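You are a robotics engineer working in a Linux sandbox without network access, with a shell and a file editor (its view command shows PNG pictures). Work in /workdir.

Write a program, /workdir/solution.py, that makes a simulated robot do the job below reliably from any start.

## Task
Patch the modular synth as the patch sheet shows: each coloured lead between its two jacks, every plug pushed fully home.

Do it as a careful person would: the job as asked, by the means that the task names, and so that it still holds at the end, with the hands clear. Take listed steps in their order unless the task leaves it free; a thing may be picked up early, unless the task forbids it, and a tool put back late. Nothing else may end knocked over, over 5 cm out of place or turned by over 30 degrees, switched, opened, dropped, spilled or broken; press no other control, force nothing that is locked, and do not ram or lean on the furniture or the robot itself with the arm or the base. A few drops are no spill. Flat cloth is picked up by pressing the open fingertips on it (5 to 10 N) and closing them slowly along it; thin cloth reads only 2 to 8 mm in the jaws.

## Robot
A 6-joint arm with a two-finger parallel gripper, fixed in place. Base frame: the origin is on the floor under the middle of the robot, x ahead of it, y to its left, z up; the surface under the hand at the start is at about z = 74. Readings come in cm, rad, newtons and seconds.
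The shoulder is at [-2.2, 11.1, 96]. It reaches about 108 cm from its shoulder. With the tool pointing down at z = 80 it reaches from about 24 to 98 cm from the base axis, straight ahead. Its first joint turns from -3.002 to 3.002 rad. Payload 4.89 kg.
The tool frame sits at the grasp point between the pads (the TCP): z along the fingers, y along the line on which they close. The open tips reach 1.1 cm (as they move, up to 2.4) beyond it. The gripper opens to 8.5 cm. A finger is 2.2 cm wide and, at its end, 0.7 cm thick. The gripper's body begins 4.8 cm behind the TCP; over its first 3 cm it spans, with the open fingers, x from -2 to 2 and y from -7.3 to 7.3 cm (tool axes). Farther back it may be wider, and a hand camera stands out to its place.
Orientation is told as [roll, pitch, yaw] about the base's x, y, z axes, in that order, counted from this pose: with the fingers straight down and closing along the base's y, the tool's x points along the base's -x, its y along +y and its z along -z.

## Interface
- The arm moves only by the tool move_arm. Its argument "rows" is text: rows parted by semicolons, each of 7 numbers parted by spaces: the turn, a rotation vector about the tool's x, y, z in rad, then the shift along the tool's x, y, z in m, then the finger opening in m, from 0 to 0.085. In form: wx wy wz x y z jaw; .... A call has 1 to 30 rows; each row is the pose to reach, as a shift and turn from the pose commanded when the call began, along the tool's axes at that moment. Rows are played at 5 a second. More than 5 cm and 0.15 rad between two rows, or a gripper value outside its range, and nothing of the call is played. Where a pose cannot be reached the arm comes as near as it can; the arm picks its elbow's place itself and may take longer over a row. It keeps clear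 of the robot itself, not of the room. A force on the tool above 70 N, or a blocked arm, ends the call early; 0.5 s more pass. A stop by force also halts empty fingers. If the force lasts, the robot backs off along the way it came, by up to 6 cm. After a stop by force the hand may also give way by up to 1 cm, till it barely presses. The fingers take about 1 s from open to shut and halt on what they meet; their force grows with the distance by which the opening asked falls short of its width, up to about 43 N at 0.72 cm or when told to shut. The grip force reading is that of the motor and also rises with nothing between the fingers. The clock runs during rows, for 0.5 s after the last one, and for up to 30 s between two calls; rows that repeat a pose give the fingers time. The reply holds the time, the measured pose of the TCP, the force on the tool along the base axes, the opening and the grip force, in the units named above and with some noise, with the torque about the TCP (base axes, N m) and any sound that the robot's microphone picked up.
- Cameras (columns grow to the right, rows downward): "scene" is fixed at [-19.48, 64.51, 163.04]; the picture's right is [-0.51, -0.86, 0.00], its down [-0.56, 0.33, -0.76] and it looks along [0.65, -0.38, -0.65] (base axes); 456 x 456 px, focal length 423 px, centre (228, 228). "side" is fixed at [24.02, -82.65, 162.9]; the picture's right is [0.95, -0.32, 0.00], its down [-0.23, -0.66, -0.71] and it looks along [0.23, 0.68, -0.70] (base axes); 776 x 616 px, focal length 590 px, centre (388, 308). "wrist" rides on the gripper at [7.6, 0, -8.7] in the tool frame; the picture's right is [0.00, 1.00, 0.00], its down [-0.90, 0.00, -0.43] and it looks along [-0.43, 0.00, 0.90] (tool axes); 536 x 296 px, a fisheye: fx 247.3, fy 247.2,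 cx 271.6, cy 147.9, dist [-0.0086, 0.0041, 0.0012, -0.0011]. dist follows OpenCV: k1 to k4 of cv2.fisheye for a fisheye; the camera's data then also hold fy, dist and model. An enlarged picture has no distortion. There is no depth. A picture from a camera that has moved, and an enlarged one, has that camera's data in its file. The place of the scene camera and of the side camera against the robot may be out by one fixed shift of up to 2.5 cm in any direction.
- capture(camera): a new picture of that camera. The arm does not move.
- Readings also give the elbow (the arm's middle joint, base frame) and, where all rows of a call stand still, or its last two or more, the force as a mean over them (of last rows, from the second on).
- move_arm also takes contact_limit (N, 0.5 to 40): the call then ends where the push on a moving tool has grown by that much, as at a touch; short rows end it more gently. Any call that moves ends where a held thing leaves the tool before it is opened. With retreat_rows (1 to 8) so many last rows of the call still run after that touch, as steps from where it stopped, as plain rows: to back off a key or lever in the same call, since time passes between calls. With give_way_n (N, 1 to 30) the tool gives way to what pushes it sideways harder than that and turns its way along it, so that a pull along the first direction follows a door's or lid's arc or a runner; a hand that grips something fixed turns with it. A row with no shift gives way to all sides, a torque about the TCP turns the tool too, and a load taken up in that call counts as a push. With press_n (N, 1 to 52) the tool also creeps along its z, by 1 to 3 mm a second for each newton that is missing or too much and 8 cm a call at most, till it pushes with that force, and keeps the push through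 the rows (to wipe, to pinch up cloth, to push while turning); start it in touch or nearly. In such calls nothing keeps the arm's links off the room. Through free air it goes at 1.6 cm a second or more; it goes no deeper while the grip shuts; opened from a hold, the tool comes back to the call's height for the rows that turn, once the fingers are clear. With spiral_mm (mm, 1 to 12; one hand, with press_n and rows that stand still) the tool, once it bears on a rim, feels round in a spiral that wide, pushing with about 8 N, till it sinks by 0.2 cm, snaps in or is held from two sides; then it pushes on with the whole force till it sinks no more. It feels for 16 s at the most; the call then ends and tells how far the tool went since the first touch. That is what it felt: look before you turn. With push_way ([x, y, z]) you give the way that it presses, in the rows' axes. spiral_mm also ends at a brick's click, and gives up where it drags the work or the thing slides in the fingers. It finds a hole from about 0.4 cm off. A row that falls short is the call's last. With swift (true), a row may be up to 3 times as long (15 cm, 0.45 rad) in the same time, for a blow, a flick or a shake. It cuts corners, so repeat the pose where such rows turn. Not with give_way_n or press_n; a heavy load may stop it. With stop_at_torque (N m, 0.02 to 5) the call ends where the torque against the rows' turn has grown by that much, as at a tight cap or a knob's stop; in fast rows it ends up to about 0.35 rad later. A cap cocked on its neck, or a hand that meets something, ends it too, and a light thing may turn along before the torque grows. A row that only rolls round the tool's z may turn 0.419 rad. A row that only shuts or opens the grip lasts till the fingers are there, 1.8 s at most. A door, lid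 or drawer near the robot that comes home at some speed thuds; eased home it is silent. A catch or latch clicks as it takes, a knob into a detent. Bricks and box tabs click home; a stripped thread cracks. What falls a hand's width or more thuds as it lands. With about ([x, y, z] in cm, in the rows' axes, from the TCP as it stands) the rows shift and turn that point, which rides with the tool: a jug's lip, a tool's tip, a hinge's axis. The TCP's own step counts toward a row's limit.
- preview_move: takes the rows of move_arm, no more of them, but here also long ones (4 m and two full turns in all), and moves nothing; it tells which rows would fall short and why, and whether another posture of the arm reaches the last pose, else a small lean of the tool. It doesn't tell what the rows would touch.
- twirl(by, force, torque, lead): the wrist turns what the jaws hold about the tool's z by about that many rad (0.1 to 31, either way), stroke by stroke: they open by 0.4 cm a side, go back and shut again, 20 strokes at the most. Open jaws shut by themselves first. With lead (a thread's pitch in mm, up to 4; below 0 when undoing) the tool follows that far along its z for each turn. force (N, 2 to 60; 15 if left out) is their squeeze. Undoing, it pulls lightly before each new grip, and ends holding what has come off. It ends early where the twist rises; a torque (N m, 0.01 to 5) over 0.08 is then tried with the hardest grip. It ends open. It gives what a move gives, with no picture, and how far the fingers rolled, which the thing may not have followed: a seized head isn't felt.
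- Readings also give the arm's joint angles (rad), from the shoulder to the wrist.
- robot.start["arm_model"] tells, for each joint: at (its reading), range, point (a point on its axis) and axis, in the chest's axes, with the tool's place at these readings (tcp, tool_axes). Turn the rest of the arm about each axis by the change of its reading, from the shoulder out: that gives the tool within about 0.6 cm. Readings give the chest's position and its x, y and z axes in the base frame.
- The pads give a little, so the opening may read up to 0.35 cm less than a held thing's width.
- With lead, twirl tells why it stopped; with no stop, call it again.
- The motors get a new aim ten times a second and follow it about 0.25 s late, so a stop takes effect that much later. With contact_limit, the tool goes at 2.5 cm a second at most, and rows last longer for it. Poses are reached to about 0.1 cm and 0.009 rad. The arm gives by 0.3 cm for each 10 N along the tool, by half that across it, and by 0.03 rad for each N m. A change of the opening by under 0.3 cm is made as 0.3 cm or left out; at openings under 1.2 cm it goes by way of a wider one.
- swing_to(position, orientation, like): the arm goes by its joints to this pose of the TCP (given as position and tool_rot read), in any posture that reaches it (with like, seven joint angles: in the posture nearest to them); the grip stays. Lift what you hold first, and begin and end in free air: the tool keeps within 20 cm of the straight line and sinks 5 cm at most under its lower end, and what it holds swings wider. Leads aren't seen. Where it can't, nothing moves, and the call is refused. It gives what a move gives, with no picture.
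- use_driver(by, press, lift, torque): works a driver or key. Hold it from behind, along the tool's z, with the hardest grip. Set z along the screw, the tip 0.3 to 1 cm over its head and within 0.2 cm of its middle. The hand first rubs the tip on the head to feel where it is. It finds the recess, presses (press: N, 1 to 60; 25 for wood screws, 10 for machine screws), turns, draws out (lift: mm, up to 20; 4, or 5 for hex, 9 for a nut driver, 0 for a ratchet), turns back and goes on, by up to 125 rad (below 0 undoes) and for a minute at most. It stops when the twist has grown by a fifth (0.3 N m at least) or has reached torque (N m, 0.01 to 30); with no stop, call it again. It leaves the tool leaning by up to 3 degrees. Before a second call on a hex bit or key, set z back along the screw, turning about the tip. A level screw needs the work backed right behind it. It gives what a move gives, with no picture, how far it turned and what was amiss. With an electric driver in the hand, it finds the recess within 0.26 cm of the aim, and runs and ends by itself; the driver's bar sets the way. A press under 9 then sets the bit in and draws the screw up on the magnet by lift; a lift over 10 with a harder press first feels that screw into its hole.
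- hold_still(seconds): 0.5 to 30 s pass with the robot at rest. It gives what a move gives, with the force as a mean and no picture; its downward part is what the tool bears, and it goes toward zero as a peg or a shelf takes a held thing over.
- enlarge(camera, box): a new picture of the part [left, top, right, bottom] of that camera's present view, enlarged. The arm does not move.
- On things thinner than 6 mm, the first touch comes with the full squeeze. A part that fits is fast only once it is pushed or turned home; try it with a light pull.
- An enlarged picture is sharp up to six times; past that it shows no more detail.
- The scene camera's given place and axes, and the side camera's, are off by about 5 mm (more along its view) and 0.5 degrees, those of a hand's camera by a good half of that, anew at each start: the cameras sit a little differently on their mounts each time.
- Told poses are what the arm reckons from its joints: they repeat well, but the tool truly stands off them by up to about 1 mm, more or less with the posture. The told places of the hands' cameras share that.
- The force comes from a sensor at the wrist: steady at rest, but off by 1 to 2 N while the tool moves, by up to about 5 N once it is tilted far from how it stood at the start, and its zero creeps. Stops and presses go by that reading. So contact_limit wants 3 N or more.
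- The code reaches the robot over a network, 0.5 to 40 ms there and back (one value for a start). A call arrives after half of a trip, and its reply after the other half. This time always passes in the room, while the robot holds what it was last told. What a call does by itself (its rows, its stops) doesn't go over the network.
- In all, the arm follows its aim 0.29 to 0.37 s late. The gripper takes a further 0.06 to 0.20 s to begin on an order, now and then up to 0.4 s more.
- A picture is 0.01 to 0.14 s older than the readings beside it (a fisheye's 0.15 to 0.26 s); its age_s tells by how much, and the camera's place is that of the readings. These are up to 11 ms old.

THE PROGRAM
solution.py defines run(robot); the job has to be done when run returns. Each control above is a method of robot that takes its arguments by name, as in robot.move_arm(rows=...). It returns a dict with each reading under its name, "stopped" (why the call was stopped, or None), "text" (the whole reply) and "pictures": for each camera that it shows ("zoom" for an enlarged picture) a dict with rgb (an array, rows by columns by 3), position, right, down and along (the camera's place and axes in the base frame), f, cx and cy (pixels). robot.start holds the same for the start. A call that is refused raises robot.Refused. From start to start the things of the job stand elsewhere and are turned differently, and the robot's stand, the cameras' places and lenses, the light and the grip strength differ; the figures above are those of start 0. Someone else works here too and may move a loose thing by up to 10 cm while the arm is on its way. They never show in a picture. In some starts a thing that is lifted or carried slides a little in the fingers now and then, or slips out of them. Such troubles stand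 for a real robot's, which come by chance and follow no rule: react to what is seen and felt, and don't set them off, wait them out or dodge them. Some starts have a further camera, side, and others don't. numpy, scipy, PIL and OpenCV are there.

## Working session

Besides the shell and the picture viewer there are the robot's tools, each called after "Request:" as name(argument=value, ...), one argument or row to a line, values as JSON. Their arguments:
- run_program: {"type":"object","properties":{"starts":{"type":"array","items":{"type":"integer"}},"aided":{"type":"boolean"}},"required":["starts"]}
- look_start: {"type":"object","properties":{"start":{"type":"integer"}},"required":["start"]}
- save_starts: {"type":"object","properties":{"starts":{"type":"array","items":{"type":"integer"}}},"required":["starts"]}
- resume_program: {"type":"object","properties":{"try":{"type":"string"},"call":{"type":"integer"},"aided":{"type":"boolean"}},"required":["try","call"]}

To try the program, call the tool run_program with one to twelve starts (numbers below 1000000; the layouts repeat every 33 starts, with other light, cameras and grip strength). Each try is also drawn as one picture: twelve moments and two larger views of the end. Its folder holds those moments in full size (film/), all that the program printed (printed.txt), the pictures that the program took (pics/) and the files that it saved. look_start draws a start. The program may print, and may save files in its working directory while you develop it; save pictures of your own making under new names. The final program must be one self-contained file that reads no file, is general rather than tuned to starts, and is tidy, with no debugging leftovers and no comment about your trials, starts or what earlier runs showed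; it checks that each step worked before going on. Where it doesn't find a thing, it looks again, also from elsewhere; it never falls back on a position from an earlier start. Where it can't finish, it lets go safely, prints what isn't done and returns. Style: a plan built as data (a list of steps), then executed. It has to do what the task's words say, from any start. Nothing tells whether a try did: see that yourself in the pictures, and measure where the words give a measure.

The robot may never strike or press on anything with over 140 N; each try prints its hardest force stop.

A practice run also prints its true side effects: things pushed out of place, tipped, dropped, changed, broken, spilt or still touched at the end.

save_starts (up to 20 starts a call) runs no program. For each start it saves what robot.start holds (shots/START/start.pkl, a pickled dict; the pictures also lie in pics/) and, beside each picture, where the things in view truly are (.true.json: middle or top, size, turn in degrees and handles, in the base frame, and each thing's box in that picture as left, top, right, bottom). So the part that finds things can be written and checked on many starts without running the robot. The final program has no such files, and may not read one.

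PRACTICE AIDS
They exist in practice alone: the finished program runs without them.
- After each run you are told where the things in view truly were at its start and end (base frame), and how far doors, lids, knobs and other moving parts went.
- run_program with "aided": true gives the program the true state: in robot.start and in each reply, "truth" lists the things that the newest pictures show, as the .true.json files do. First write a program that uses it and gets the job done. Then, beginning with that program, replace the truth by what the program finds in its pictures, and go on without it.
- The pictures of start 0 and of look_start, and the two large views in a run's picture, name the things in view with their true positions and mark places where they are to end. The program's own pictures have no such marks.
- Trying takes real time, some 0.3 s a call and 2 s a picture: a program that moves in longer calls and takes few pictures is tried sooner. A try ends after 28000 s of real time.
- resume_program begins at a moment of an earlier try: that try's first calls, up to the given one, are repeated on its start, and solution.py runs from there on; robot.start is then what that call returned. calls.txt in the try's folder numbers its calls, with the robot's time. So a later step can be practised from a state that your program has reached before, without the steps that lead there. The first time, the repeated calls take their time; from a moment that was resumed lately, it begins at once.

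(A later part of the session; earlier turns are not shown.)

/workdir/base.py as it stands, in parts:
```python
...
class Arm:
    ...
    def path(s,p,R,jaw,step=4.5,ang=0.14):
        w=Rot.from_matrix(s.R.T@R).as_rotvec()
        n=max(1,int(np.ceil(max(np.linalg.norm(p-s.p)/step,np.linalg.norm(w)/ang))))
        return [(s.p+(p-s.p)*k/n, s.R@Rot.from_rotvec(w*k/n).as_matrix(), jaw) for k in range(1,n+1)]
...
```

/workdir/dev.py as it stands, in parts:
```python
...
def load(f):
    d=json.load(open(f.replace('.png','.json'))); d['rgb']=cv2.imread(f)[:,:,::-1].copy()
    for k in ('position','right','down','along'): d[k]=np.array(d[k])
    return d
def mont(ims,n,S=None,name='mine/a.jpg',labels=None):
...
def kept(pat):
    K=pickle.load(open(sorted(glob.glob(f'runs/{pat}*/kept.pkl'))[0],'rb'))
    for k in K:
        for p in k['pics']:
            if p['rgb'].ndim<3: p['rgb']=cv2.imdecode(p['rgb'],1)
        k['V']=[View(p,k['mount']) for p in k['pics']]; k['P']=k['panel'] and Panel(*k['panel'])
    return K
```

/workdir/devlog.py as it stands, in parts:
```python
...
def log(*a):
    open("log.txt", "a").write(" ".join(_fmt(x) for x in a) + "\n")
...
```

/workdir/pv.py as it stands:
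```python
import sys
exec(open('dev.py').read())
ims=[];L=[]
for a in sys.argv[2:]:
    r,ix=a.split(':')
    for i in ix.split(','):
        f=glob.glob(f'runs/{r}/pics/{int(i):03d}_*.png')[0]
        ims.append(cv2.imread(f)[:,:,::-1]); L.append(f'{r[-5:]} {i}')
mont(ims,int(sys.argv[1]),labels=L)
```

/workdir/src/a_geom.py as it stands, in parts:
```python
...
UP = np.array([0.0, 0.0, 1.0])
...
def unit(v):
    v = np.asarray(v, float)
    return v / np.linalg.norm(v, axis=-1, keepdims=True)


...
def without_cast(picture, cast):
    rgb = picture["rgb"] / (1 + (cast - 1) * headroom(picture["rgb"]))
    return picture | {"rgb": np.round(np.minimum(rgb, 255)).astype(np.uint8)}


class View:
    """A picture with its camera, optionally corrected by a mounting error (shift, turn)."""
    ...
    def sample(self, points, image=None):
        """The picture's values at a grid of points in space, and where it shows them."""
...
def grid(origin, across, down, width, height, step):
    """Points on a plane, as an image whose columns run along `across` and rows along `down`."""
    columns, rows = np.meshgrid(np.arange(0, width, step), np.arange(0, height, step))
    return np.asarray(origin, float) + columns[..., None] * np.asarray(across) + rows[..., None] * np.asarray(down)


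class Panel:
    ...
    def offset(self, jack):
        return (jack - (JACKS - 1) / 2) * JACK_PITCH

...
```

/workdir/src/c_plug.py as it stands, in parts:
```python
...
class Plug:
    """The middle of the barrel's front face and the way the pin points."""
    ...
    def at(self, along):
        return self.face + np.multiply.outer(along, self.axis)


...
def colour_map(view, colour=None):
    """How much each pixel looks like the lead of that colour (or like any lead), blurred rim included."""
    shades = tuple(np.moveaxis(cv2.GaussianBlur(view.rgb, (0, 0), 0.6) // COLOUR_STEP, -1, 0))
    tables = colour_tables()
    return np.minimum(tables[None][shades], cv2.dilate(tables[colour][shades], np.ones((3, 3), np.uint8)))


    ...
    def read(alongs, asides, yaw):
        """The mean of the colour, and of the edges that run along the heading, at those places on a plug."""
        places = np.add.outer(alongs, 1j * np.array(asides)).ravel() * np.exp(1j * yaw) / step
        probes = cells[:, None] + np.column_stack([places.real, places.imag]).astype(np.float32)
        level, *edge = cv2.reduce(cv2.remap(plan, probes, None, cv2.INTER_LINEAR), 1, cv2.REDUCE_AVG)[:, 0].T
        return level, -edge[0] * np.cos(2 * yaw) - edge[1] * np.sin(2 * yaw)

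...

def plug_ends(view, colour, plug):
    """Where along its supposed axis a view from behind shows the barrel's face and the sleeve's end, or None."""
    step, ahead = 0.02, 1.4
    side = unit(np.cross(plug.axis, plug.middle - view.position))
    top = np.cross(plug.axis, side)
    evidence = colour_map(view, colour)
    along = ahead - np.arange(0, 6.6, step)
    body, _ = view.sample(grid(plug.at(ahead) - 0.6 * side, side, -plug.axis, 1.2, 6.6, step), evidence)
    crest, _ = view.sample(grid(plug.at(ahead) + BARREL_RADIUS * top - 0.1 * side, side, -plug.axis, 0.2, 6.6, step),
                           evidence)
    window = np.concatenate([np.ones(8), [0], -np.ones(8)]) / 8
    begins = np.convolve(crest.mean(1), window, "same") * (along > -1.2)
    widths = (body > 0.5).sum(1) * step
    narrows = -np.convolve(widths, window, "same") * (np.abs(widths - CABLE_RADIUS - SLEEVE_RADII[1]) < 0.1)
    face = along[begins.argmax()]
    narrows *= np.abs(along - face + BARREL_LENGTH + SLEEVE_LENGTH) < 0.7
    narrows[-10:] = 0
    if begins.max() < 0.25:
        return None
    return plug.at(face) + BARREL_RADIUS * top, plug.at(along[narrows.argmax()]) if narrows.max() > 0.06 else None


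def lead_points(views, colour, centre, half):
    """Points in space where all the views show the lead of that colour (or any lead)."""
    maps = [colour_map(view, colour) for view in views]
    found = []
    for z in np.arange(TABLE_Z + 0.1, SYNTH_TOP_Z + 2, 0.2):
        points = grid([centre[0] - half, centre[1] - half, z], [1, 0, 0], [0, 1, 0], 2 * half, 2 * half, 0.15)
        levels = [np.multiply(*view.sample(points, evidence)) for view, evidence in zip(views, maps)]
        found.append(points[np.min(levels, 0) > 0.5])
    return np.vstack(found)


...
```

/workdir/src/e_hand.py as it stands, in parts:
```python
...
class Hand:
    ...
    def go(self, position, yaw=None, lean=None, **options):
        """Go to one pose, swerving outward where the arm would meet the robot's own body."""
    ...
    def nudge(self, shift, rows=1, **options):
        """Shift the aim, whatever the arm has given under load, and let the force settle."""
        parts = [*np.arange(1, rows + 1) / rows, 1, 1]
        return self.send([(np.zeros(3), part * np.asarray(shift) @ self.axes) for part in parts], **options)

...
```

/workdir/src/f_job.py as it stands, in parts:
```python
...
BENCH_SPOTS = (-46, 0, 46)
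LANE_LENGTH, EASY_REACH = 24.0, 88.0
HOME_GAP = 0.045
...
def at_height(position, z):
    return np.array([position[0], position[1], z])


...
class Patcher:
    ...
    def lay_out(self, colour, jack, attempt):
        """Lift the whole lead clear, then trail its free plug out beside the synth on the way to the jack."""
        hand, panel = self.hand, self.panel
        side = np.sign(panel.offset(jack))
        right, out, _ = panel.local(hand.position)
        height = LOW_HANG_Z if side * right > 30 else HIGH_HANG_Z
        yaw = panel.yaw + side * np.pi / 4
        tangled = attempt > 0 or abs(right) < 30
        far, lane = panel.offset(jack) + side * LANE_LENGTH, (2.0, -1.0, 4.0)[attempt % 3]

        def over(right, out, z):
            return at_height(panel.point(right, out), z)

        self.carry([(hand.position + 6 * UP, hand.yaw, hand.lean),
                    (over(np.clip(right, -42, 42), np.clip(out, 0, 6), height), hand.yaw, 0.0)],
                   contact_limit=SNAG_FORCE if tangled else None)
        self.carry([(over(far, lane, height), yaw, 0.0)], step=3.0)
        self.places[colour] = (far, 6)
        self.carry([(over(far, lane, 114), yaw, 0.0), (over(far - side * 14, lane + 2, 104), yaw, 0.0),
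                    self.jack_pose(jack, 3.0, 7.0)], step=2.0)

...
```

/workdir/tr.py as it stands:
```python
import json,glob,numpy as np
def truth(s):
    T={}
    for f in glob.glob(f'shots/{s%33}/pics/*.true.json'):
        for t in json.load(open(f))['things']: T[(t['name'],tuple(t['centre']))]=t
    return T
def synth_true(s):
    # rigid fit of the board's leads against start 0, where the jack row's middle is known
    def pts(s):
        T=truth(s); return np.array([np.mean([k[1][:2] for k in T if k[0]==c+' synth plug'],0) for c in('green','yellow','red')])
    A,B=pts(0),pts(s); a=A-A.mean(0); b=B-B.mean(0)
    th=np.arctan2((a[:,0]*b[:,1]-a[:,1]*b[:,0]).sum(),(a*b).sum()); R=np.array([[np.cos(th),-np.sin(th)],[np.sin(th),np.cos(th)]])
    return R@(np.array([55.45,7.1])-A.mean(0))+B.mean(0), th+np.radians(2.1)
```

```bash
cd /workdir && cmp solution.py final_v1.py; python3 - <<'EOF'
L=[l.split() for l in open('runs/032_start33010/calls.txt')]
t=[float(l[1]) for l in L]
out='';prev=0
for l,x in zip(L,t):
    if l[3]=='move_arm': out+=f'{x-prev:.1f} '
    else: out+=f'[{l[0]}] '
    prev=x
print(out)
EOF
ls runs/032_start33010/film; ls runs/035_start33010 runs/035_start33010/pics | head -20; cat runs/035_start33010/calls.txt | tail -65 | awk '{printf "%s:%s ", $1,$2}'
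```

```text
1.7 2.6 [3] 3.2 [5] 2.8 [7] 2.4 [9] 2.3 [11] 3.3 [13] 3.2 [15] 2.3 [17] 2.4 [19] 3.3 [21] 2.2 3.0 [24] 3.9 [26] 14.5 [28] 12.7 [30] 10.6 [32] 3.2 [34] 2.8 [36] 2.4 [38] 6.7 [40] 1.8 [42] 2.0 [44] 1.8 [46] 4.1 [48] 2.1 [50] 2.4 [52] 2.4 [54] 7.2 [56] 6.1 [58] 2.3 [60] 4.5 1.5 2.4 [64] 3.2 3.1 1.2 1.9 3.3 5.5 5.2 [72] [73] 3.9 1.3 1.2 1.3 1.3 1.2 1.3 1.3 1.2 1.9 1.3 1.7 1.3 4.4 4.5 4.5 4.4 4.5 1.3 2.3 1.6 1.5 1.9 [97] 1.9 [99] 3.3 3.3 [102] 5.9 [104] 2.3 [106] 2.6 1.4 2.5 [110] 3.2 2.6 1.3 1.9 17.5 [116] [117] 4.1 1.3 1.2 1.3 1.5 1.3 1.2 1.3 1.5 1.2 1.3 1.3 1.4 1.3 1.3 1.2 1.5 1.3 1.3 1.2 1.5 1.3 1.2 1.3 1.3 1.2 1.5 1.5 1.3 1.2 1.5 4.3 14.1 2.3 1.5 2.3 2.0 [155] 1.9 [157] 4.1 2.6 [160] 6.1 [162] 2.1 [164] 2.7 1.5 2.5 [168] 3.2 2.8 1.3 1.6 11.6 [174] [175] 3.9 1.3 1.3 1.2 1.3 1.3 1.2 1.3 1.5 1.3 1.6 1.3 4.5 4.4 4.5 4.5 4.4 4.5 1.3 2.1 1.6 1.5 1.9 [199] 1.9 [201] 2.7 4.7 [204] 4.9 [206] 2.1 [208] 4.2 1.5 2.5 [212] 3.3 2.7 1.3 2.3 3.8 6.3 6.1 [220] [221] 3.9 1.3 1.2 1.3 1.3 1.2 1.3 1.3 1.4 1.3 1.7 1.3 4.4 4.5 4.5 4.4 4.5 4.5 1.3 2.1 1.6 1.5 1.9 [245] 1.9 [247] 2.6 1.2 2.1 1.5 2.7 1.6 1.3 4.5 4.4 4.5 1.3 1.9 1.7 1.4 1.9 [263] 2.1 [265] 3.0 2.9 [268] 5.1 [270] 2.3 [272] 3.3 1.5 2.4 [276] 3.3 2.6 1.3 1.9 16.3 [282] [283] 3.8 1.3 1.3 1.3 1.2 1.3 1.3 1.3 1.4 1.3 1.9 1.3 4.4 4.5 4.5 1.2 1.9 1.7 1.5 1.9 [304] 1.9 [306] 3.2 2.7 [309] 6.2 [311] 2.4 [313] 3.3 1.4 2.5 [317] 3.3 2.4 1.3 1.6 21.3 6.3 6.0 [325] [326] 3.9 1.3 1.2 1.3 1.3 1.2 1.3 1.3 1.2 1.9 1.3 1.9 1.2 4.5 4.5 4.5 1.2 1.5 1.7 1.5 1.8 [348] 1.8 [350] 1.8 3.3 [353] 7.2 [355] 2.3 [357] 2.8 1.5 2.5 [361] 3.3 2.4 1.3 1.6 18.8 [367] [368] 4.0 1.2 1.3 1.3 1.3 1.2 1.3 1.3 1.4 1.5 1.7 1.3 4.4 4.5 4.5 1.2 1.5 1.7 1.5 1.8 [389] 2.1 [391] 2.4 3.5 [394] 4.4 [396] 2.3 [398] 3.6 1.4 2.5 [402] 3.3 2.6 1.3 1.6 3.9 6.5 6.1 [410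] [411] 3.9 1.3 1.3 1.2 1.3 1.3 1.3 1.2 1.3 1.5 1.3 1.6 1.3 4.5 4.4 4.5 4.5 1.3 2.1 1.6 1.5 1.9 [434] 1.9 [436] 2.7 2.9 [439] 6.6 [441] 2.3 [443] 2.9 1.5 2.5 [447] 3.3 2.6 1.2 1.7 26.8 [453] [454] 3.9 1.3 1.3 1.2 1.3 1.3 1.2 1.3 1.5 1.3 1.6 1.3 4.5 4.5 4.4 4.5 4.5 1.2 1.9 1.7 1.5 1.8 [477] 2.1 [479] 2.6 4.3 [482] 2.9 [484] 2.3 [486] 3.2 1.5 2.5 [490] 3.3 2.9 1.4 1.9 3.4 2.7 5.1 [498] [499] 4.0 1.2 1.3 1.3 1.2 1.3 1.3 1.3 1.2 1.9 1.3 1.9 1.2 4.5 4.5 4.4 1.3 1.5 1.6 1.5 1.9 [521] 1.9 [523] 3.9 3.2 [526] 4.4 [528] 2.1 [530] 2.8 1.5 2.5 [534] 3.3 2.7 1.3 1.9 20.5 [540] [541] 3.9 1.2 1.3 1.3 1.2 1.3 1.3 1.2 1.3 1.9 1.3 1.6 1.3 4.5 4.5 4.4 4.5 1.3 2.1 1.6 1.5 1.9 [564] 2.1 [566] 2.6 4.2 [569] 4.0 [571] 2.3 [573] 2.8 1.5 2.6 [577] 3.2 2.5 1.3 1.9 3.4 2.7 5.3 [585] [586] 3.8 1.3 1.3 1.3 1.2 1.3 1.3 1.2 1.9 1.3 1.6 1.3 4.5 4.4 4.5 4.5 1.3 2.0 1.7 1.5 1.9 [608] 1.9 [610] 2.1 2.8 [613] 4.7 [615] 2.1 [617] 2.3 1.5 2.4 [621] 3.2 2.8 1.3 1.7 18.7 [627] [628] 3.8 1.3 1.3 1.2 1.3 1.3 1.2 1.3 1.3 1.9 1.2 1.7 1.3 4.4 4.5 4.5 1.4 1.8 1.7 1.5 1.8 [650] 1.9 [652] 2.3 4.3 [655] 3.1 [657] 2.3 [659] 3.8 1.5 2.7 [663] 3.2 2.7 1.3 1.6 3.7 3.7 5.3 [671] [672] 3.9 1.2 1.3 1.3 1.3 1.2 1.3 1.3 1.4 1.3 1.9 1.3 4.4 4.5 4.5 4.4 4.5 1.3 2.1 1.6 1.5 1.9 [695] 2.1 [697] 2.4 3.3 [700] 4.8 [702] 2.1 [704] 2.6 1.2 2.5 [708] 3.3 2.5 1.3 1.6 19.3 [714] [715] 3.9 1.3 1.3 1.3 1.2 1.3 1.3 1.2 1.5 1.3 1.7 1.2 4.5 4.5 4.4 4.5 4.5 4.5 1.2 1.5 1.7 1.4 1.9 [739] 1.9 [741] 2.6 [743] 1.9 [745] 3.2 [747] 1.8 [749] 2.6 [751] 1.9 [753] 2.3 [755] 2.1 [757] 2.5 [759] 1.9 [761] 2.9 [763] 1.9 [765] 3.1 [767] 2.1 [769] 3.0 [771] 1.9 [773] 3.7 1.3 
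00_0s.png
01_35s.png
02_116s.png
03_165s.png
04_234s.png
05_395s.png
06_545s.png
07_858s.png
08_1006s.png
09_1191s.png
10_1467s.png
11_1656s.png
runs/035_start33010:
calls.txt
film
film.png
printed.txt
solution.py
108:228.2 109:230.7 110:230.8 111:234.0 112:236.6 113:237.9 114:239.8 115:257.3 116:257.3 117:257.4 118:261.5 119:262.8 120:264.0 121:265.3 122:266.8 123:268.1 124:269.3 125:270.6 126:272.1 127:273.3 128:274.6 129:275.9 130:277.3 131:278.6 132:279.9 133:281.1 134:282.6 135:283.9 136:285.2 137:286.4 138:287.9 139:289.2 140:290.4 141:291.7 142:293.0 143:294.2 144:295.7 145:297.2 146:298.5 147:299.7 148:301.2 149:305.5 150:319.6 151:321.9 152:324.4 153:326.7 154:328.8 155:328.8 156:330.7 157:330.7 158:334.8 159:337.5 160:337.5 161:343.5 162:343.6 163:345.7 164:345.7 165:348.5 166:349.9 167:352.4 168:352.4 169:355.7 170:358.7 171:359.9 172:361.8 ls: cannot access 'runs/035_start33010/pics': No such file or directory
```

```bash
cd /workdir && cat > solution.py <<'EOF'
def run(robot):
    print(robot.start["text"][:330])
    reply = robot.move_arm(rows="0 0 0 0 0 0 0.016; 0 0 0 0 0 0 0.016; 0 0 0 0 0 0 0.016")
    print(reply["text"][:480])
EOF
```

```text
(no output)
```

Request:
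resume_program(
  try="032_start33010",
  call=151,
)

```text
start 33010: the program ran to its end; ended at 323 s after 1 calls; force stops 0; side effects: synth kit board is still touched; ms pink lead a is still touched; picture: runs/036_start33010/film.png
truly, at the start (base frame, cm): blue synth lead middle [20.7, 81.2, 74.2]; blue synth plug middle [21.7, 91.7, 74.5], turned 117.0 degrees; blue synth plug middle [25.7, 90.5, 74.5], turned 73.0 degrees; yellow synth lead middle [82.2, 7.3, 75.1]; yellow synth plug middle [88.2, 16.0, 75.4], turned -1.0 degrees; yellow synth plug middle [91.1, 12.9, 75.4], turned -34.0 degrees; green synth lead middle [27.7, 64.5, 75.1]; green synth plug middle [33.7, 73.1, 75.4], turned 125.0 degrees; green synth plug middle [36.6, 70.1, 75.4], turned -15.0 degrees; red synth lead middle [46.7, 23.9, 75.1]; red synth plug middle [38.1, 30.0, 75.4], turned -155.0 degrees; red synth plug middle [41.1, 32.9, 75.4], turned -149.0 degrees; orange synth lead middle [82.7, -7.1, 74.2]; orange synth plug middle [89.3, 1.0, 74.5], turned -9.0 degrees; orange synth plug middle [91.9, -2.2, 74.5], turned -38.0 degrees; purple synth lead middle [25.0, 46.8, 75.1]
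truly, at the end (base frame, cm): blue synth lead middle [20.7, 81.2, 74.2]; blue synth plug middle [21.7, 91.7, 74.5], turned 117.0 degrees; blue synth plug middle [25.7, 90.5, 74.5], turned 73.0 degrees; yellow synth lead middle [82.2, 7.3, 75.1]; yellow synth plug middle [88.2, 16.0, 75.4], turned -20.0 degrees; yellow synth plug middle [91.1, 12.9, 75.4], turned 80.0 degrees; green synth lead middle [27.7, 64.5, 75.1]; green synth plug middle [33.7, 73.2, 75.4], turned 118.0 degrees; green synth plug middle [36.6, 70.1, 75.4], turned 20.0 degrees; red synth lead middle [46.7, 23.9, 75.1]; red synth plug middle [38.1, 30.0, 75.4], turned 65.0 degrees; red synth plug middle [41.2, 32.9, 75.4], turned 113.0 degrees; orange synth lead middle [82.7, -7.1, 74.2]; orange synth plug middle [89.3, 1.0, 74.5], turned -9.0 degrees; orange synth plug middle [91.9, -2.2, 74.5], turned -38.0 degrees; purple synth lead middle [25.0, 46.8, 75.1]
clock: 321.9
position: [69.23, 9.52, 77.41]
tool_rot: [-0.003, 0.0, 0.766]
wrist_force: [-0.2, 0.4, 4.1]
mean force: [-0.2, 0.3, 3.18]
ft_torque: [-0.12, 0.11, -0.01]
grip_width: 0.92
grip_force: 43.7
joint angles: [-0.061, 0.644, 0.0, 1.738, 2.384, 1.573, -0.827]
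elbow: [31.5, -0.9, 130.0]
joints allow a turn about the tool's z
clock: 323.4
position: [69.34, 9.53, 77.41]
tool_rot: [-0.002, 0.0, 0.766]
wrist_force: [0.2, -0.1, 3.5]
mean force: [0.02, -0.22, 3.73]
ft_torque: [-0.02, 0.1, -0.01]
grip_width: 1.6
grip_force: 0.4
joint angles: [-0.061, 0.646, 0.0, 1.735, 2.381, 1.573, -0.827]
elbow: [31.59, -0.91, 129.99]
joints allow a turn about the tool's z of: [3.84, -2.094]
chest position: [-0.01, -0.01, 96.01]
chest axes: [[1.0, 0.0, 0.0001], [0.0, 1.0, 0.0], [-0.0001, 0.0, 1.0]]
```

```bash
cd /workdir && cp final_v1.py solution.py
```

```text
(no output)
```

```bash
cd /workdir && cat > solution.py <<'EOF'
def run(robot):
    print(robot.start["text"][:110])
    reply = robot.capture(camera="wrist")
    print([t for t in reply["truth"] if "pink" in str(t)] if isinstance(reply["truth"], list) else str(reply["truth"])[:1500])
    robot.enlarge(camera="wrist", box=[220, 90, 330, 200])
    rows = "0 0 0 0 0 0 0; 0 0 0 0 0 0 0"
    import numpy as np
    from scipy.spatial.transform import Rotation
    R = Rotation.from_euler("xyz", robot.start["tool_rot"]).as_matrix() @ np.diag([-1.0, 1, -1])
    P = np.array(robot.start["position"]) + R @ [-1.5, 0, 2.1]
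    for cam in ("scene", "side"):
        p = robot.capture(camera=cam)["pictures"][cam]
        q = (P - p["position"]) @ np.column_stack([p["right"], p["down"], p["along"]])
        u, v = p["cx"] + p["f"] * q[0] / q[2], p["cy"] + p["f"] * q[1] / q[2]
        robot.enlarge(camera=cam, box=[int(u - 30), int(v - 30), int(u + 30), int(v + 30)])
EOF
```

```text
(no output)
```

Request:
resume_program(
  try="032_start33010",
  call=119,
  aided=true,
)

```text
start 33010: the program ran to its end; ended at 263 s after 6 calls; force stops 0; side effects: ms pink lead a is still touched; picture: runs/037_start33010/film.png
truly, at the start (base frame, cm): blue synth lead middle [20.7, 81.2, 74.2]; blue synth plug middle [21.7, 91.7, 74.5], turned 117.0 degrees; blue synth plug middle [25.7, 90.5, 74.5], turned 73.0 degrees; yellow synth lead middle [82.2, 7.3, 75.1]; yellow synth plug middle [88.2, 16.0, 75.4], turned -1.0 degrees; yellow synth plug middle [91.1, 12.9, 75.4], turned -34.0 degrees; green synth lead middle [27.7, 64.5, 75.1]; green synth plug middle [33.7, 73.1, 75.4], turned 125.0 degrees; green synth plug middle [36.6, 70.1, 75.4], turned -15.0 degrees; red synth lead middle [46.7, 23.9, 75.1]; red synth plug middle [38.1, 30.0, 75.4], turned -155.0 degrees; red synth plug middle [41.1, 32.9, 75.4], turned -149.0 degrees; orange synth lead middle [82.7, -7.1, 74.2]; orange synth plug middle [89.3, 1.0, 74.5], turned -9.0 degrees; orange synth plug middle [91.9, -2.2, 74.5], turned -38.0 degrees; purple synth lead middle [25.0, 46.8, 75.1]
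truly, at the end (base frame, cm): blue synth lead middle [20.7, 81.2, 74.2]; blue synth plug middle [21.7, 91.7, 74.5], turned 117.0 degrees; blue synth plug middle [25.7, 90.5, 74.5], turned 73.0 degrees; yellow synth lead middle [82.2, 7.3, 75.1]; yellow synth plug middle [88.2, 16.0, 75.4], turned -14.0 degrees; yellow synth plug middle [91.1, 12.9, 75.4], turned -28.0 degrees; green synth lead middle [27.7, 64.5, 75.1]; green synth plug middle [33.7, 73.2, 75.4], turned 116.0 degrees; green synth plug middle [36.6, 70.1, 75.4], turned -6.0 degrees; red synth lead middle [46.7, 23.9, 75.1]; red synth plug middle [38.1, 30.0, 75.4], turned 169.0 degrees; red synth plug middle [41.2, 32.9, 75.4], turned -171.0 degrees; orange synth lead middle [82.7, -7.1, 74.2]; orange synth plug middle [89.3, 1.0, 74.5], turned -9.0 degrees; orange synth plug middle [91.9, -2.2, 74.5], turned -38.0 degrees; purple synth lead middle [25.0, 46.8, 75.1]
clock: 262.8
position: [63.41, 20.26, 86.53]
tool_rot: [0.0, 0.169, 0.766]
wrist_force: [-0.7, -0.8, 0.8]
mean
[]
```

```bash
cd /workdir && cp final_v1.py solution.py; ls runs/037*/pics
```

```text
150_wrist.json
150_wrist.png
151_zoom.json
151_zoom.png
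152_scene.json
152_scene.png
153_zoom.json
153_zoom.png
154_side.json
154_side.png
155_zoom.json
155_zoom.png
```

```bash
cd /workdir && python3 pv.py 4 037_start33010:151,153,155 032_start33010:144 && grep -h "^slip" runs/029_*/log.txt runs/028_*/log.txt | tr -d '[]' | python3 -c "
import sys,numpy as np
A=np.array([[float(x) for x in l.split()[1:]] for l in sys.stdin]); print(len(A), (A[:,3]==2).mean())
for c in range(3): print(np.percentile(A[:,c],[0,1,5,25,50,75,95,99,100]))
print(A[np.abs(A[:,2])>4])"; grep -B12 -A3 TROUBLE runs/028_start206/log.txt | cut -c1-160
```

```text
337 1.0
[-0.16   -0.15   -0.112  -0.05   -0.01    0.03    0.09    0.1164  0.13  ]
[-0.05   -0.0364 -0.02   -0.01    0.      0.01    0.02    0.02    0.03  ]
[-3.74   -2.21   -0.93   -0.18    0.17    0.56    1.142   1.9684  2.7   ]
[]
pinch False [0.03 -0.01 -0.11] [-0.73 0.28 3.04]
eased [0.03 0.00 -0.10] [-0.26 0.47 0.91]
width 0.96 [-1.55 0.00 1.91] [-1.00 -0.00 -0.01]
# 69 pre 1137.00 call 511
panel moved [0.01 -0.00] -0.01
# 70 heldorange 1137.00 call 512
slip [-0.01 0.00] 0.38 2
enter 0.00 1.53:-0,-0.2,-0 1.34:-1,2.4,0 1.27:-3,8.4,2
enter -0.22 1.53:-0,0.7,0 1.40:0,5.6,1 1.40:0,11.9,3
enter 0.22 1.55:-0,0.0,0 1.38:-1,2.2,0 1.27:-1,7.7,-0
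enter -0.45 1.49:0,0.1,0 1.41:-1,4.2,1 1.41:-0,12.1,3
enter 0.45 1.39:-0,0.1,0 1.37:-1,6.0,1 1.37:0,11.3,3
TROUBLE orange 12 the pin did not find jack 13
# 71 trouble 1173.60 call 539
# 72 check 1204.00 call 548
panel moved [0.00 -0.05] -0.02
```

View /workdir/mine/a.jpg

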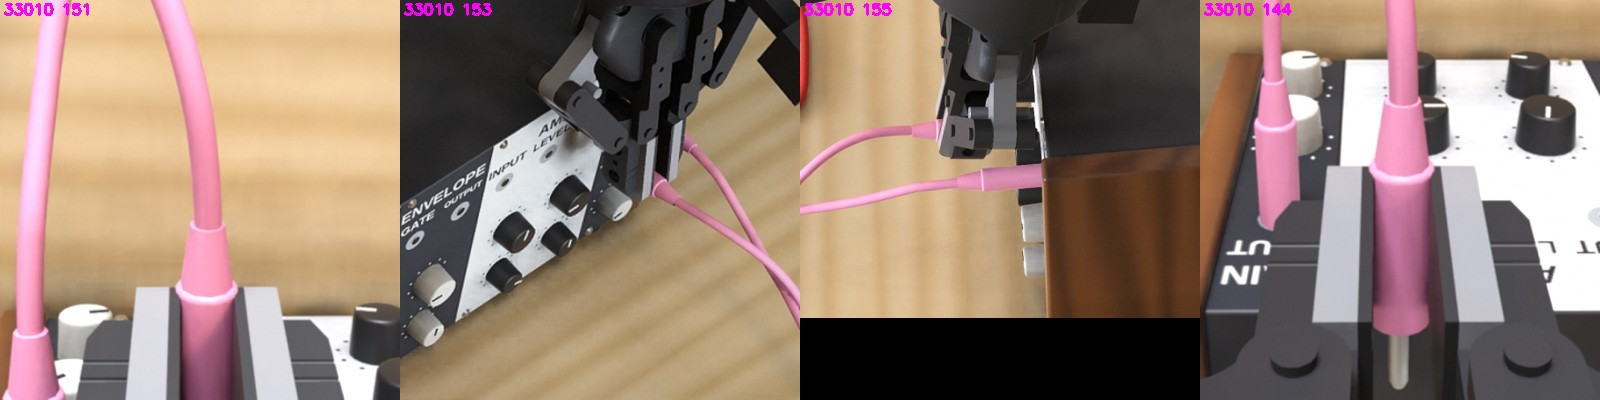

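```bash
cd /workdir && cat > t24.py <<'EOF'
exec(open('dev.py').read())
K=kept('033_start33010'); k=[k for k in K if k['name']=='heldpink'][1]
print(k['grip'])
def est(view,pos,axes,before):
    P=Plug(pos+axes@before.face,axes@before.axis)
    ends=plug_ends(view,'pink',P)
    return [None if e is None else round(float((e-P.face)@P.axis),2) for e in ends],P
pos,axes=k['pose']; before=Plug(*k['grip'])
print('dev replay',est(k['V'][0],pos,axes,before)[0])
w0=load('runs/032_start33010/pics/000_wrist.json'.replace('.json','.png'))
for n in (144,208):
    p=load(f'runs/032_start33010/pics/{n}_zoom.png'); v=View(without_cast(p,np.ones(3)),k['mount'])
    # tool pose: same camera-to-tool offset and heading as in the dev replay
    pos2=pos+(p['position']-k['pics'][0]['position'])
    e,P=est(v,pos2,axes,before); print(n,e,p['position']-k['pics'][0]['position'])
    step=.02; side=unit(np.cross(P.axis,P.middle-v.position)); ev=colour_map(v,'pink')
    body,_=v.sample(grid(P.at(1.4)-.6*side,side,-P.axis,1.2,6.6,step),ev)
    w=(body>.5).sum(1)*step; print(np.round(w[200::5],2))
    cv2.imwrite(f'mine/ev{n}.png',(ev*255).astype(np.uint8))
mont([cv2.imread(f'mine/ev{n}.png') for n in (144,208)],2,S=400)
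EOF
python3 t24.py
```

```text
(array([-1.47521651,  0.        ,  2.10067476]), array([-0.9999925 ,  0.        ,  0.00387263]))
dev replay [0.14, -3.72]
144 [0.24, -4.14] [-0.23 -0.27 -0.02]
[0.92 0.8  0.8  0.76 0.74 0.7  0.66 0.64 0.62 0.6  0.7  0.64 0.62 0.62
 0.62 0.76 0.44 0.44 0.42 0.4  0.42 0.42 0.4  0.42 0.4  0.4 ]
208 [0.14, -3.68] [-0.28 -0.15 -0.15]
[0.94 0.9  0.84 0.82 0.84 0.92 0.96 0.94 0.64 0.58 0.56 0.5  0.42 0.44
 0.42 0.42 0.42 0.42 0.42 0.4  0.42 0.42 0.4  0.4  0.42 0.4 ]
```

View /workdir/mine/a.jpg

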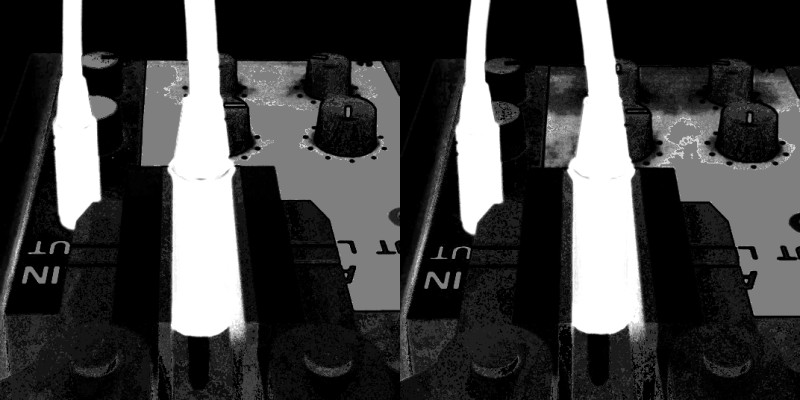

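```bash
cd /workdir && cat > t25.py <<'EOF'
exec(open('dev.py').read())
import inspect,os
src=open('src/c_plug.py').read(); a=src.index('def plug_ends'); b=src.index('def lead_points')
F={}
for th in (0.5,0.62,0.7,0.8):
    g=dict(globals()); exec(src[a:b].replace('body > 0.5',f'body > {th}'),g); F[th]=g['plug_ends']
if not os.path.exists('mine/held.pkl'):
    S=[]
    for r in sorted(glob.glob('runs/02[789]_*')):
        if not os.path.exists(r+'/kept.pkl'): continue
        for k in pickle.load(open(r+'/kept.pkl','rb')):
            if k['name'].startswith('held'): S.append((r,k))
    pickle.dump(S,open('mine/held.pkl','wb'))
S=pickle.load(open('mine/held.pkl','rb')); R=[];C=[];Z=[]
def run(v,c,P):
    o=[]
    for th in F:
        e=F[th](v,c,P); o.append(np.nan if e is None or e[1] is None else (e[1]-e[0])@P.axis)
    return o
for r,k in S:
    p=dict(k['pics'][0]); p['rgb']=cv2.imdecode(p['rgb'],1); pos,axes=k['pose']; g=Plug(*k['grip'])
    R.append(run(View(p,k['mount']),k['name'][4:],Plug(pos+axes@g.face,axes@g.axis))); C.append(k['name'][4:]); Z.append(g.at(-1.55)[2])
R=np.array(R);C=np.array(C); print(len(R))
for i,th in enumerate(F): print(th,'missing',np.isnan(R[:,i]).sum(),np.round(np.nanpercentile(R[:,i],[0,1,5,50,95,99,100]),2),'vs 0.5:',np.round(np.nanpercentile(R[:,i]-R[:,0],[0,1,50,99,100]),2))
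print('grip depth',np.round(np.percentile(Z,[0,5,50,90,95,99,100]),2),[(S[i][0][-8:],C[i],round(Z[i],2)) for i in np.argsort(Z)[-8:]])
K=kept('033_start33010'); k=[k for k in K if k['name']=='heldpink'][1]; pos,axes=k['pose']; g=Plug(*k['grip'])
for n in (144,208):
    p=load(f'runs/032_start33010/pics/{n}_zoom.png'); q=pos+p['position']-k['pics'][0]['position']
    print(n,np.round(run(View(p,k['mount']),'pink',Plug(q+axes@g.face,axes@g.axis)),2))
EOF
python3 t25.py; cat > solution.py <<'EOF'
def run(robot):
    print(robot.start["text"][:200])
    reply = robot.move_arm(rows="0 0 0 0 0 0 0; 0 0 0 0 0 0 0; 0 0 0 0 0 0 0")
    print(reply["text"][:330])
EOF
```

```text
337
0.5 missing 0 [-4.04 -3.88 -3.8  -3.74 -3.68 -3.64 -3.6 ] vs 0.5: [0. 0. 0. 0. 0.]
0.62 missing 0 [-4.04 -3.87 -3.78 -3.72 -3.68 -3.64 -3.58] vs 0.5: [-0.02 -0.02  0.    0.03  0.06]
0.7 missing 0 [-4.02 -3.87 -3.78 -3.72 -3.68 -3.63 -3.6 ] vs 0.5: [-0.04 -0.02  0.    0.07  0.2 ]
0.8 missing 0 [-4.   -3.84 -3.78 -3.72 -3.66 -3.6  -3.54] vs 0.5: [-0.04 -0.02  0.    0.15  0.3 ]
grip depth [1.8  1.87 2.02 2.12 2.17 2.26 2.27] [('start328', np.str_('orange'), np.float64(2.24)), ('start313', np.str_('orange'), np.float64(2.25)), ('start119', np.str_('green'), np.float64(2.25)), ('start314', np.str_('red'), np.float64(2.25)), ('start226', np.str_('pink'), np.float64(2.26)), ('start206', np.str_('purple'), np.float64(2.27)), ('start203', np.str_('yellow'), np.float64(2.27)), ('start201', np.str_('pink'), np.float64(2.27))]
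144 [-4.38 -3.88 -3.88 -3.88]
208 [-3.82 -3.82 -3.84 -3.84]
```

Request:
resume_program(
  try="032_start33010",
  call=215,
)

```text
start 33010: the program ran to its end; ended at 461 s after 1 calls; force stops 0; side effects: ms purple lead a is still touched; picture: runs/038_start33010/film.png
truly, at the start (base frame, cm): blue synth lead middle [20.7, 81.2, 74.2]; blue synth plug middle [21.7, 91.7, 74.5], turned 117.0 degrees; blue synth plug middle [25.7, 90.5, 74.5], turned 73.0 degrees; yellow synth lead middle [82.2, 7.3, 75.1]; yellow synth plug middle [88.2, 16.0, 75.4], turned -1.0 degrees; yellow synth plug middle [91.1, 12.9, 75.4], turned -34.0 degrees; green synth lead middle [27.7, 64.5, 75.1]; green synth plug middle [33.7, 73.1, 75.4], turned 125.0 degrees; green synth plug middle [36.6, 70.1, 75.4], turned -15.0 degrees; red synth lead middle [46.7, 23.9, 75.1]; red synth plug middle [38.1, 30.0, 75.4], turned -155.0 degrees; red synth plug middle [41.1, 32.9, 75.4], turned -149.0 degrees; orange synth lead middle [82.7, -7.1, 74.2]; orange synth plug middle [89.3, 1.0, 74.5], turned -9.0 degrees; orange synth plug middle [91.9, -2.2, 74.5], turned -38.0 degrees; purple synth lead middle [25.0, 46.8, 75.1]
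truly, at the end (base frame, cm): blue synth lead middle [20.7, 81.2, 74.2]; blue synth plug middle [21.7, 91.7, 74.5], turned 117.0 degrees; blue synth plug middle [25.7, 90.5, 74.5], turned 73.0 degrees; yellow synth lead middle [82.3, 7.4, 75.1]; yellow synth plug middle [88.2, 16.0, 75.4], turned 13.0 degrees; yellow synth plug middle [91.1, 12.9, 75.4], turned -23.0 degrees; green synth lead middle [27.7, 64.5, 75.1]; green synth plug middle [33.8, 73.2, 75.4], turned 117.0 degrees; green synth plug middle [36.6, 70.1, 75.4], turned 12.0 degrees; red synth plug middle [38.2, 30.0, 75.4], turned 106.0 degrees; red synth plug middle [41.2, 32.9, 75.4], turned 145.0 degrees; orange synth lead middle [82.7, -7.1, 74.2]; orange synth plug middle [89.3, 1.0, 74.5], turned -9.0 degrees; orange synth plug middle [91.9, -2.2, 74.5], turned -38.0 degrees; purple synth lead middle [25.0, 46.8, 75.1]; purple synth plug middle [16.4, 52.9, 75.4], turned -141.0 degrees
clock: 458.9
position: [16.64, 52.52, 77.48]
tool_rot: [-0.005, 0.003, 2.332]
wrist_force: [0.3, -0.4, 1.8]
mean force: [0.1, -0.65, 1.56]
ft_torque: [0.06, 0.05, 0.0]
grip_width: 2.23
grip_force: 0.0
clock: 460.8
position: [16.59, 52.54, 77.5]
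tool_rot: [-0.002, 0.009, 2.332]
wrist_force: [-0.1, 0.0, 1.9]
mean force: [-0.01, -0.16, 1.59]
ft_torque: [-0.01, -0.02, -0.01]
grip_width: 0.96
grip_force: 43.3
joint angles: [1.122, 0.475, 0.0, 2.054, 2.527, 1.58, -1.208]
elbow: [13.8, 17.8, 133.8]
joints allow a turn about the tool
```

```bash
cd /workdir && cp final_v1.py solution.py
```

```text
(no output)
```

```bash
cd /workdir && cat > solution.py <<'EOF'
def run(robot):
    print(robot.start["stopped"], robot.start["text"][:420])
EOF
```

```text
(no output)
```

Request:
resume_program(
  try="032_start33010",
  call=152,
)

```text
start 33010: the program ran to its end; ended at 323 s after 0 calls; force stops 0; side effects: synth kit board is still touched; ms pink lead a is still touched; picture: runs/039_start33010/film.png
truly, at the start (base frame, cm): blue synth lead middle [20.7, 81.2, 74.2]; blue synth plug middle [21.7, 91.7, 74.5], turned 117.0 degrees; blue synth plug middle [25.7, 90.5, 74.5], turned 73.0 degrees; yellow synth lead middle [82.2, 7.3, 75.1]; yellow synth plug middle [88.2, 16.0, 75.4], turned -1.0 degrees; yellow synth plug middle [91.1, 12.9, 75.4], turned -34.0 degrees; green synth lead middle [27.7, 64.5, 75.1]; green synth plug middle [33.7, 73.1, 75.4], turned 125.0 degrees; green synth plug middle [36.6, 70.1, 75.4], turned -15.0 degrees; red synth lead middle [46.7, 23.9, 75.1]; red synth plug middle [38.1, 30.0, 75.4], turned -155.0 degrees; red synth plug middle [41.1, 32.9, 75.4], turned -149.0 degrees; orange synth lead middle [82.7, -7.1, 74.2]; orange synth plug middle [89.3, 1.0, 74.5], turned -9.0 degrees; orange synth plug middle [91.9, -2.2, 74.5], turned -38.0 degrees; purple synth lead middle [25.0, 46.8, 75.1]
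truly, at the end (base frame, cm): blue synth lead middle [20.7, 81.2, 74.2]; blue synth plug middle [21.7, 91.7, 74.5], turned 117.0 degrees; blue synth plug middle [25.7, 90.5, 74.5], turned 73.0 degrees; yellow synth lead middle [82.2, 7.3, 75.1]; yellow synth plug middle [88.2, 16.0, 75.4], turned -20.0 degrees; yellow synth plug middle [91.1, 12.9, 75.4], turned 80.0 degrees; green synth lead middle [27.7, 64.5, 75.1]; green synth plug middle [33.7, 73.2, 75.4], turned 118.0 degrees; green synth plug middle [36.6, 70.1, 75.4], turned 20.0 degrees; red synth lead middle [46.7, 23.9, 75.1]; red synth plug middle [38.1, 30.0, 75.4], turned 65.0 degrees; red synth plug middle [41.2, 32.9, 75.4], turned 113.0 degrees; orange synth lead middle [82.7, -7.1, 74.2]; orange synth plug middle [89.3, 1.0, 74.5], turned -9.0 degrees; orange synth plug middle [91.9, -2.2, 74.5], turned -38.0 degrees; purple synth lead middle [25.0, 46.8, 75.1]
None clock: 323.4
position: [69.33, 9.53, 77.41]
tool_rot: [-0.002, 0.0, 0.766]
wrist_force: [0.2, -0.1, 3.5]
mean force: [0.02, -0.22, 3.73]
ft_torque: [-0.02, 0.1, -0.01]
grip_width: 1.6
grip_force: 0.0
joint angles: [-0.061, 0.646, 0.0, 1.735, 2.381, 1.573, -0.827]
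elbow: [31.6, -0.9, 130.0]
joints allow a turn about the tool's z of: [3.84, -2.094]
chest position: [-0.01, -0.01, 96.01]
chest axes: [[1.0, 0.0, 0.0001],
```

```bash
cd /workdir && cp final_v1.py solution.py; sed -n 286,326p src/f_job.py; sed -n 396,420p src/f_job.py; grep -n "body > 0.5" src/*.py
```

```text
                or self.hand.go(position + height * UP, yaw, lean, step=3.0, settle=STEADY)):
            raise Trouble("the hand met something on its way down")

    def feel_down(self, grasp, spare, lift):
        """Lower the fingers to the grasp, or to just above what they meet first; gives how far short they stopped."""
        hand = self.hand
        position, yaw, lean = grasp
        if hand.go(position + 0.9 * UP, yaw, lean, step=1.0, contact_limit=6):
            raise Trouble("something is under the fingers")
        hand.go(position - spare * UP, yaw, lean, step=0.15, contact_limit=4)
        log("pinch", bool(hand.reply["stopped"]), hand.position - position, hand.force)  # dev
        short = hand.position[2] - position[2]
        hand.go(position + max(short + lift, -spare / 2) * UP, yaw, lean)
        log("eased", hand.position - position, hand.force)  # dev
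        return short

    def take(self, colour, views, plug, slant, crowded):
        """Make sure from close above that the plug still lies there, and take it by its barrel."""
        self.come_over(plug_grasp(plug, slant), 6.0)
        view = self.hand.zoom(square(plug.middle, 3))
        keep("last" + colour, [view], self)  # dev
        here, matches = fit_plug([view], colour, plug)
        if matches[0] < 0.6 or not has_colour([view], here, colour):
            raise Trouble(f"the {colour} plug is no longer where it was seen")
        seen, _ = fit_plug([*views, view], colour, plug)
        log("last look", matches, _, here.middle - plug.middle, seen.middle - plug.middle, np.degrees(seen.rise - plug.rise))  # dev
        if self.feel_down(plug_grasp(seen, slant), 0.3, 0.13) > 0.15 and crowded:
            raise Crowded(f"a cable beside the {colour} plug is in the fingers' way")
        self.grip_plug(seen)

    def grip_plug(self, plug):
        """Shut the fingers on the plug and note where it sits in the tool's axes."""
        hand = self.hand
        hand.set_jaw(0.0)
        self.grip = Plug((plug.face - hand.position) @ hand.axes * [1, 0, 1], plug.axis @ hand.axes * [1, 0, 1])
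        log("width", hand.width, self.grip.face, self.grip.axis)  # dev
        if not self.holds_plug():
            raise Trouble("the fingers did not close on a plug")

    def holds_plug(self):
        return abs(self.hand.width - 2 * BARREL_RADIUS) < 0.15
            raise Trouble(stopped)
        hand.set_jaw(APPROACH_JAW)

    def let_go(self, colour, jack):
        """Lay down beside the synth whatever the fingers hold, and lift the hand clear."""
        hand, panel = self.hand, self.panel
        holding = hand.jaw == 0 and hand.width > 0.1
        right, out, up = panel.local(hand.position)
        if holding and abs(right) < 23 and out < 6 and abs(up) < 6:
            holding = not hand.nudge(-2.5 * panel.inward, rows=16, contact_limit=6)
        if holding and hand.position[2] > BOARD_Z + 4:
            side = np.sign(right if abs(right) > 23 else panel.offset(jack))
            self.places[colour] = (side * 29, 6)
            rest = at_height(panel.point(*self.places[colour]), BOARD_Z + FINGERTIP)
            height = panel.middle[2] + 9
            hand.through([(at_height(hand.position, max(height, hand.position[2] - 10)), hand.yaw, hand.lean),
                          (at_height(rest, height), panel.yaw, 0.0), (rest + 3 * UP, panel.yaw, 0.0)],
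                         contact_limit=SNAG_FORCE)
            hand.go(at_height(hand.position, rest[2]), step=0.5, contact_limit=5)
        if hand.jaw < RELEASE_JAW:
            hand.set_jaw(RELEASE_JAW)
        self.rise()

    # Carrying and plugging

src/c_plug.py:254:    widths = (body > 0.5).sum(1) * step
```

```bash
cd /workdir && for r in runs/028_* runs/029_*; do awk '/^(pink|blue) \[\[/{c=$1; l=$0; n[c]++} /^pinch/{p=$2" "$5} /^width/{if(l!="" && n[c]==2) print substr(l,1,45), p, $5; l=""}' $r/log.txt; done | sort | cut -c1-100
```

```text
blue [[-37.28 6.14 -9.29] [55.02 0.03] [1.00  True -0.12] 1.98]
blue [[-37.98 7.91 -9.22] [62.34 0.27] [1.00  False -0.14] 1.89]
blue [[-38.17 9.29 -9.30] [66.13 -0.10] [1.00 False -0.06] 1.96]
blue [[-38.22 8.90 -9.24] [66.44 0.10] [1.00  True -0.15] 2.04]
blue [[-38.30 9.50 -9.25] [67.48 0.30] [1.00  False -0.12] 1.90]
blue [[-38.32 8.57 -9.30] [65.44 0.28] [1.00  False -0.06] 1.96]
blue [[-38.33 9.02 -9.22] [66.31 -0.01] [1.00 False -0.13] 1.90]
blue [[-38.35 9.06 -9.28] [67.21 0.45] [1.00  True -0.12] 2.00]
blue [[-38.41 9.25 -9.18] [67.65 -0.06] [1.00 False -0.23] 1.80]
blue [[-38.44 8.92 -9.26] [66.23 0.39] [1.00  True -0.12] 1.99]
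blue [[-38.49 9.35 -9.36] [67.39 0.15] [1.00  False -0.02] 1.97]
blue [[-38.52 8.64 -9.28] [68.32 0.18] [1.00  True -0.16] 2.02]
blue [[-38.58 8.60 -9.26] [67.68 0.02] [1.00  False -0.14] 1.90]
blue [[-38.60 8.94 -9.33] [66.47 0.43] [1.00  True 0.00] 2.10]
blue [[-38.62 9.08 -9.30] [66.51 0.28] [1.00  True -0.11] 1.99]
blue [[-38.64 8.92 -9.34] [67.08 0.16] [1.00  True -0.01] 2.11]
blue [[-38.67 8.50 -9.34] [65.06 0.23] [1.00  True -0.06] 2.05]
blue [[-38.68 9.25 -9.27] [67.16 -0.15] [1.00 True -0.14] 1.97]
blue [[-38.71 8.88 -9.25] [66.28 0.09] [1.00  False -0.14] 1.91]
blue [[-38.71 9.06 -9.17] [67.68 -0.04] [1.00 True -0.14] 1.97]
blue [[-38.77 10.42 -9.33] [71.77 0.27] [1.00 True -0.11] 2.02]
blue [[-39.16 11.30 -9.35] [76.13 0.42] [1.00 True -0.06] 2.02]
blue [[-41.68 12.04 -9.34] [82.73 0.25] [1.00 True -0.02] 2.11]
blue [[-42.29 9.86 -9.27] [79.69 0.11] [1.00  True -0.10] 1.98]
pink [[37.58 9.63 -9.35] [-74.98 -0.03] [1.00 True -0.04] 2.03]
pink [[38.30 8.66 -9.29] [-64.94 -0.14] [1.00 True -0.15] 1.95]
pink [[38.63 8.72 -9.28] [-65.33 -0.19] [1.00 True -0.05] 2.06]
pink [[38.70 9.36 -9.26] [-67.52 0.18] [1.00  False -0.13] 1.90]
pink [[42.50 10.17 -9.29] [-79.11 -0.37] [1.0 False -0.10] 1.95]
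pink [[42.54 10.09 -9.32] [-79.61 -0.27] [0.9 True -0.06] 2.03]
pink [[42.60 10.21 -9.33] [-79.63 -0.42] [1.0 False -0.13] 1.89]
pink [[42.75 10.22 -9.36] [-79.62 -0.10] [1.0 False -0.05] 1.97]
pink [[42.79 10.15 -9.38] [-79.95 -0.48] [1.0 True -0.02] 2.09]
pink [[42.86 10.09 -9.31] [-79.51 -0.61] [1.0 True -0.09] 2.04]
pink [[42.86 10.24 -9.35] [-80.58 -0.36] [1.0 True -0.05] 2.04]
pink [[42.89 10.19 -9.35] [-79.94 -0.57] [1.0 True -0.11] 2.03]
pink [[42.93 10.08 -9.34] [-79.87 -0.26] [1.0 True -0.05] 2.05]
pink [[42.96 9.88 -9.31] [-79.30 -0.31] [1.00 False -0.10] 1.93]
pink [[43.04 10.12 -9.22] [-80.29 -0.39] [1.0 True -0.14] 1.97]
pink [[43.05 10.11 -9.33] [-79.46 -0.24] [1.0 True -0.04] 2.01]
pink [[43.49 10.30 -9.31] [-77.88 -0.62] [1.0 True -0.06] 2.03]
pink [[43.67 9.70 -9.32] [-76.33 -0.95] [1.00 True -0.06] 2.04]
pink [[44.14 10.41 -9.52] [-78.81 -11.93] [1. True -0.10] 2.01]
pink [[44.62 8.42 -9.83] [-70.99 -14.37] [1.0 True 0.12] 2.20]
pink [[44.65 8.91 -9.92] [-72.11 -14.57] [1.0 True 0.18] 2.26]
pink [[44.67 8.71 -9.86] [-71.27 -14.18] [1.0 True 0.22] 2.27]
pink [[44.85 8.99 -9.91] [-72.11 -13.81] [1.0 True -0.16] 1.93]
pink [[45.05 9.34 -9.80] [-79.63 -9.09] [1.00 True -0.04] 2.07]
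```

```bash
cd /workdir && cp -r src src_old32 && python3 - <<'EOF'
def sub(f,a,b):
    s=open(f).read(); assert s.count(a)==1,(a,s.count(a)); open(f,'w').write(s.replace(a,b))
sub('src/c_plug.py','(body > 0.5)','(body > 0.62)')
sub('src/f_job.py','''            hand.go(at_height(hand.position, rest[2]), step=0.5, contact_limit=5)
''','''            hand.go(at_height(hand.position, rest[2]), step=0.5, contact_limit=5)
            hand.nudge(0.2 * UP)
''')
sub('src/f_job.py','LANE_LENGTH, EASY_REACH = 24.0, 88.0','LANE_LENGTH, LANE_END, EASY_REACH = 24.0, 40.5, 88.0')
sub('src/f_job.py','''        far, lane = panel.offset(jack) + side * LANE_LENGTH, (2.0, -1.0, 4.0)[attempt % 3]
''','''        far, lane = side * min(abs(panel.offset(jack)) + LANE_LENGTH, LANE_END), (2.0, -1.0, 4.0)[attempt % 3]
''')
EOF
cat > mkends.sh <<'EOF'
# dev build that patches only the two outermost leads
cat src/*.py devlog.py > solution.py
cat >> solution.py <<'EOP'
_order = lead_order
def lead_order(patcher): return [o for o in _order(patcher) if o[0] in ("pink", "blue")]
EOP
EOF
sh mkends.sh; cat > land.sh <<'EOF'
for r in runs/$1_*; do awk -v r=${r##*start} '/^(pink|blue|yellow) \[\[/{c=$1; l=$0; n[c]++} /^pinch/{p=$2" "$5} /^width/{if(l!="" && n[c]>=2) print substr(l,1,47), p, $5, r; l=""}' $r/log.txt; done | sort | cut -c1-100
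grep -E "TROUBLE|FAILED|SHORT|STOP" runs/$1_*/log.txt | cut -c1-200
EOF
```

```text
(no output)
```

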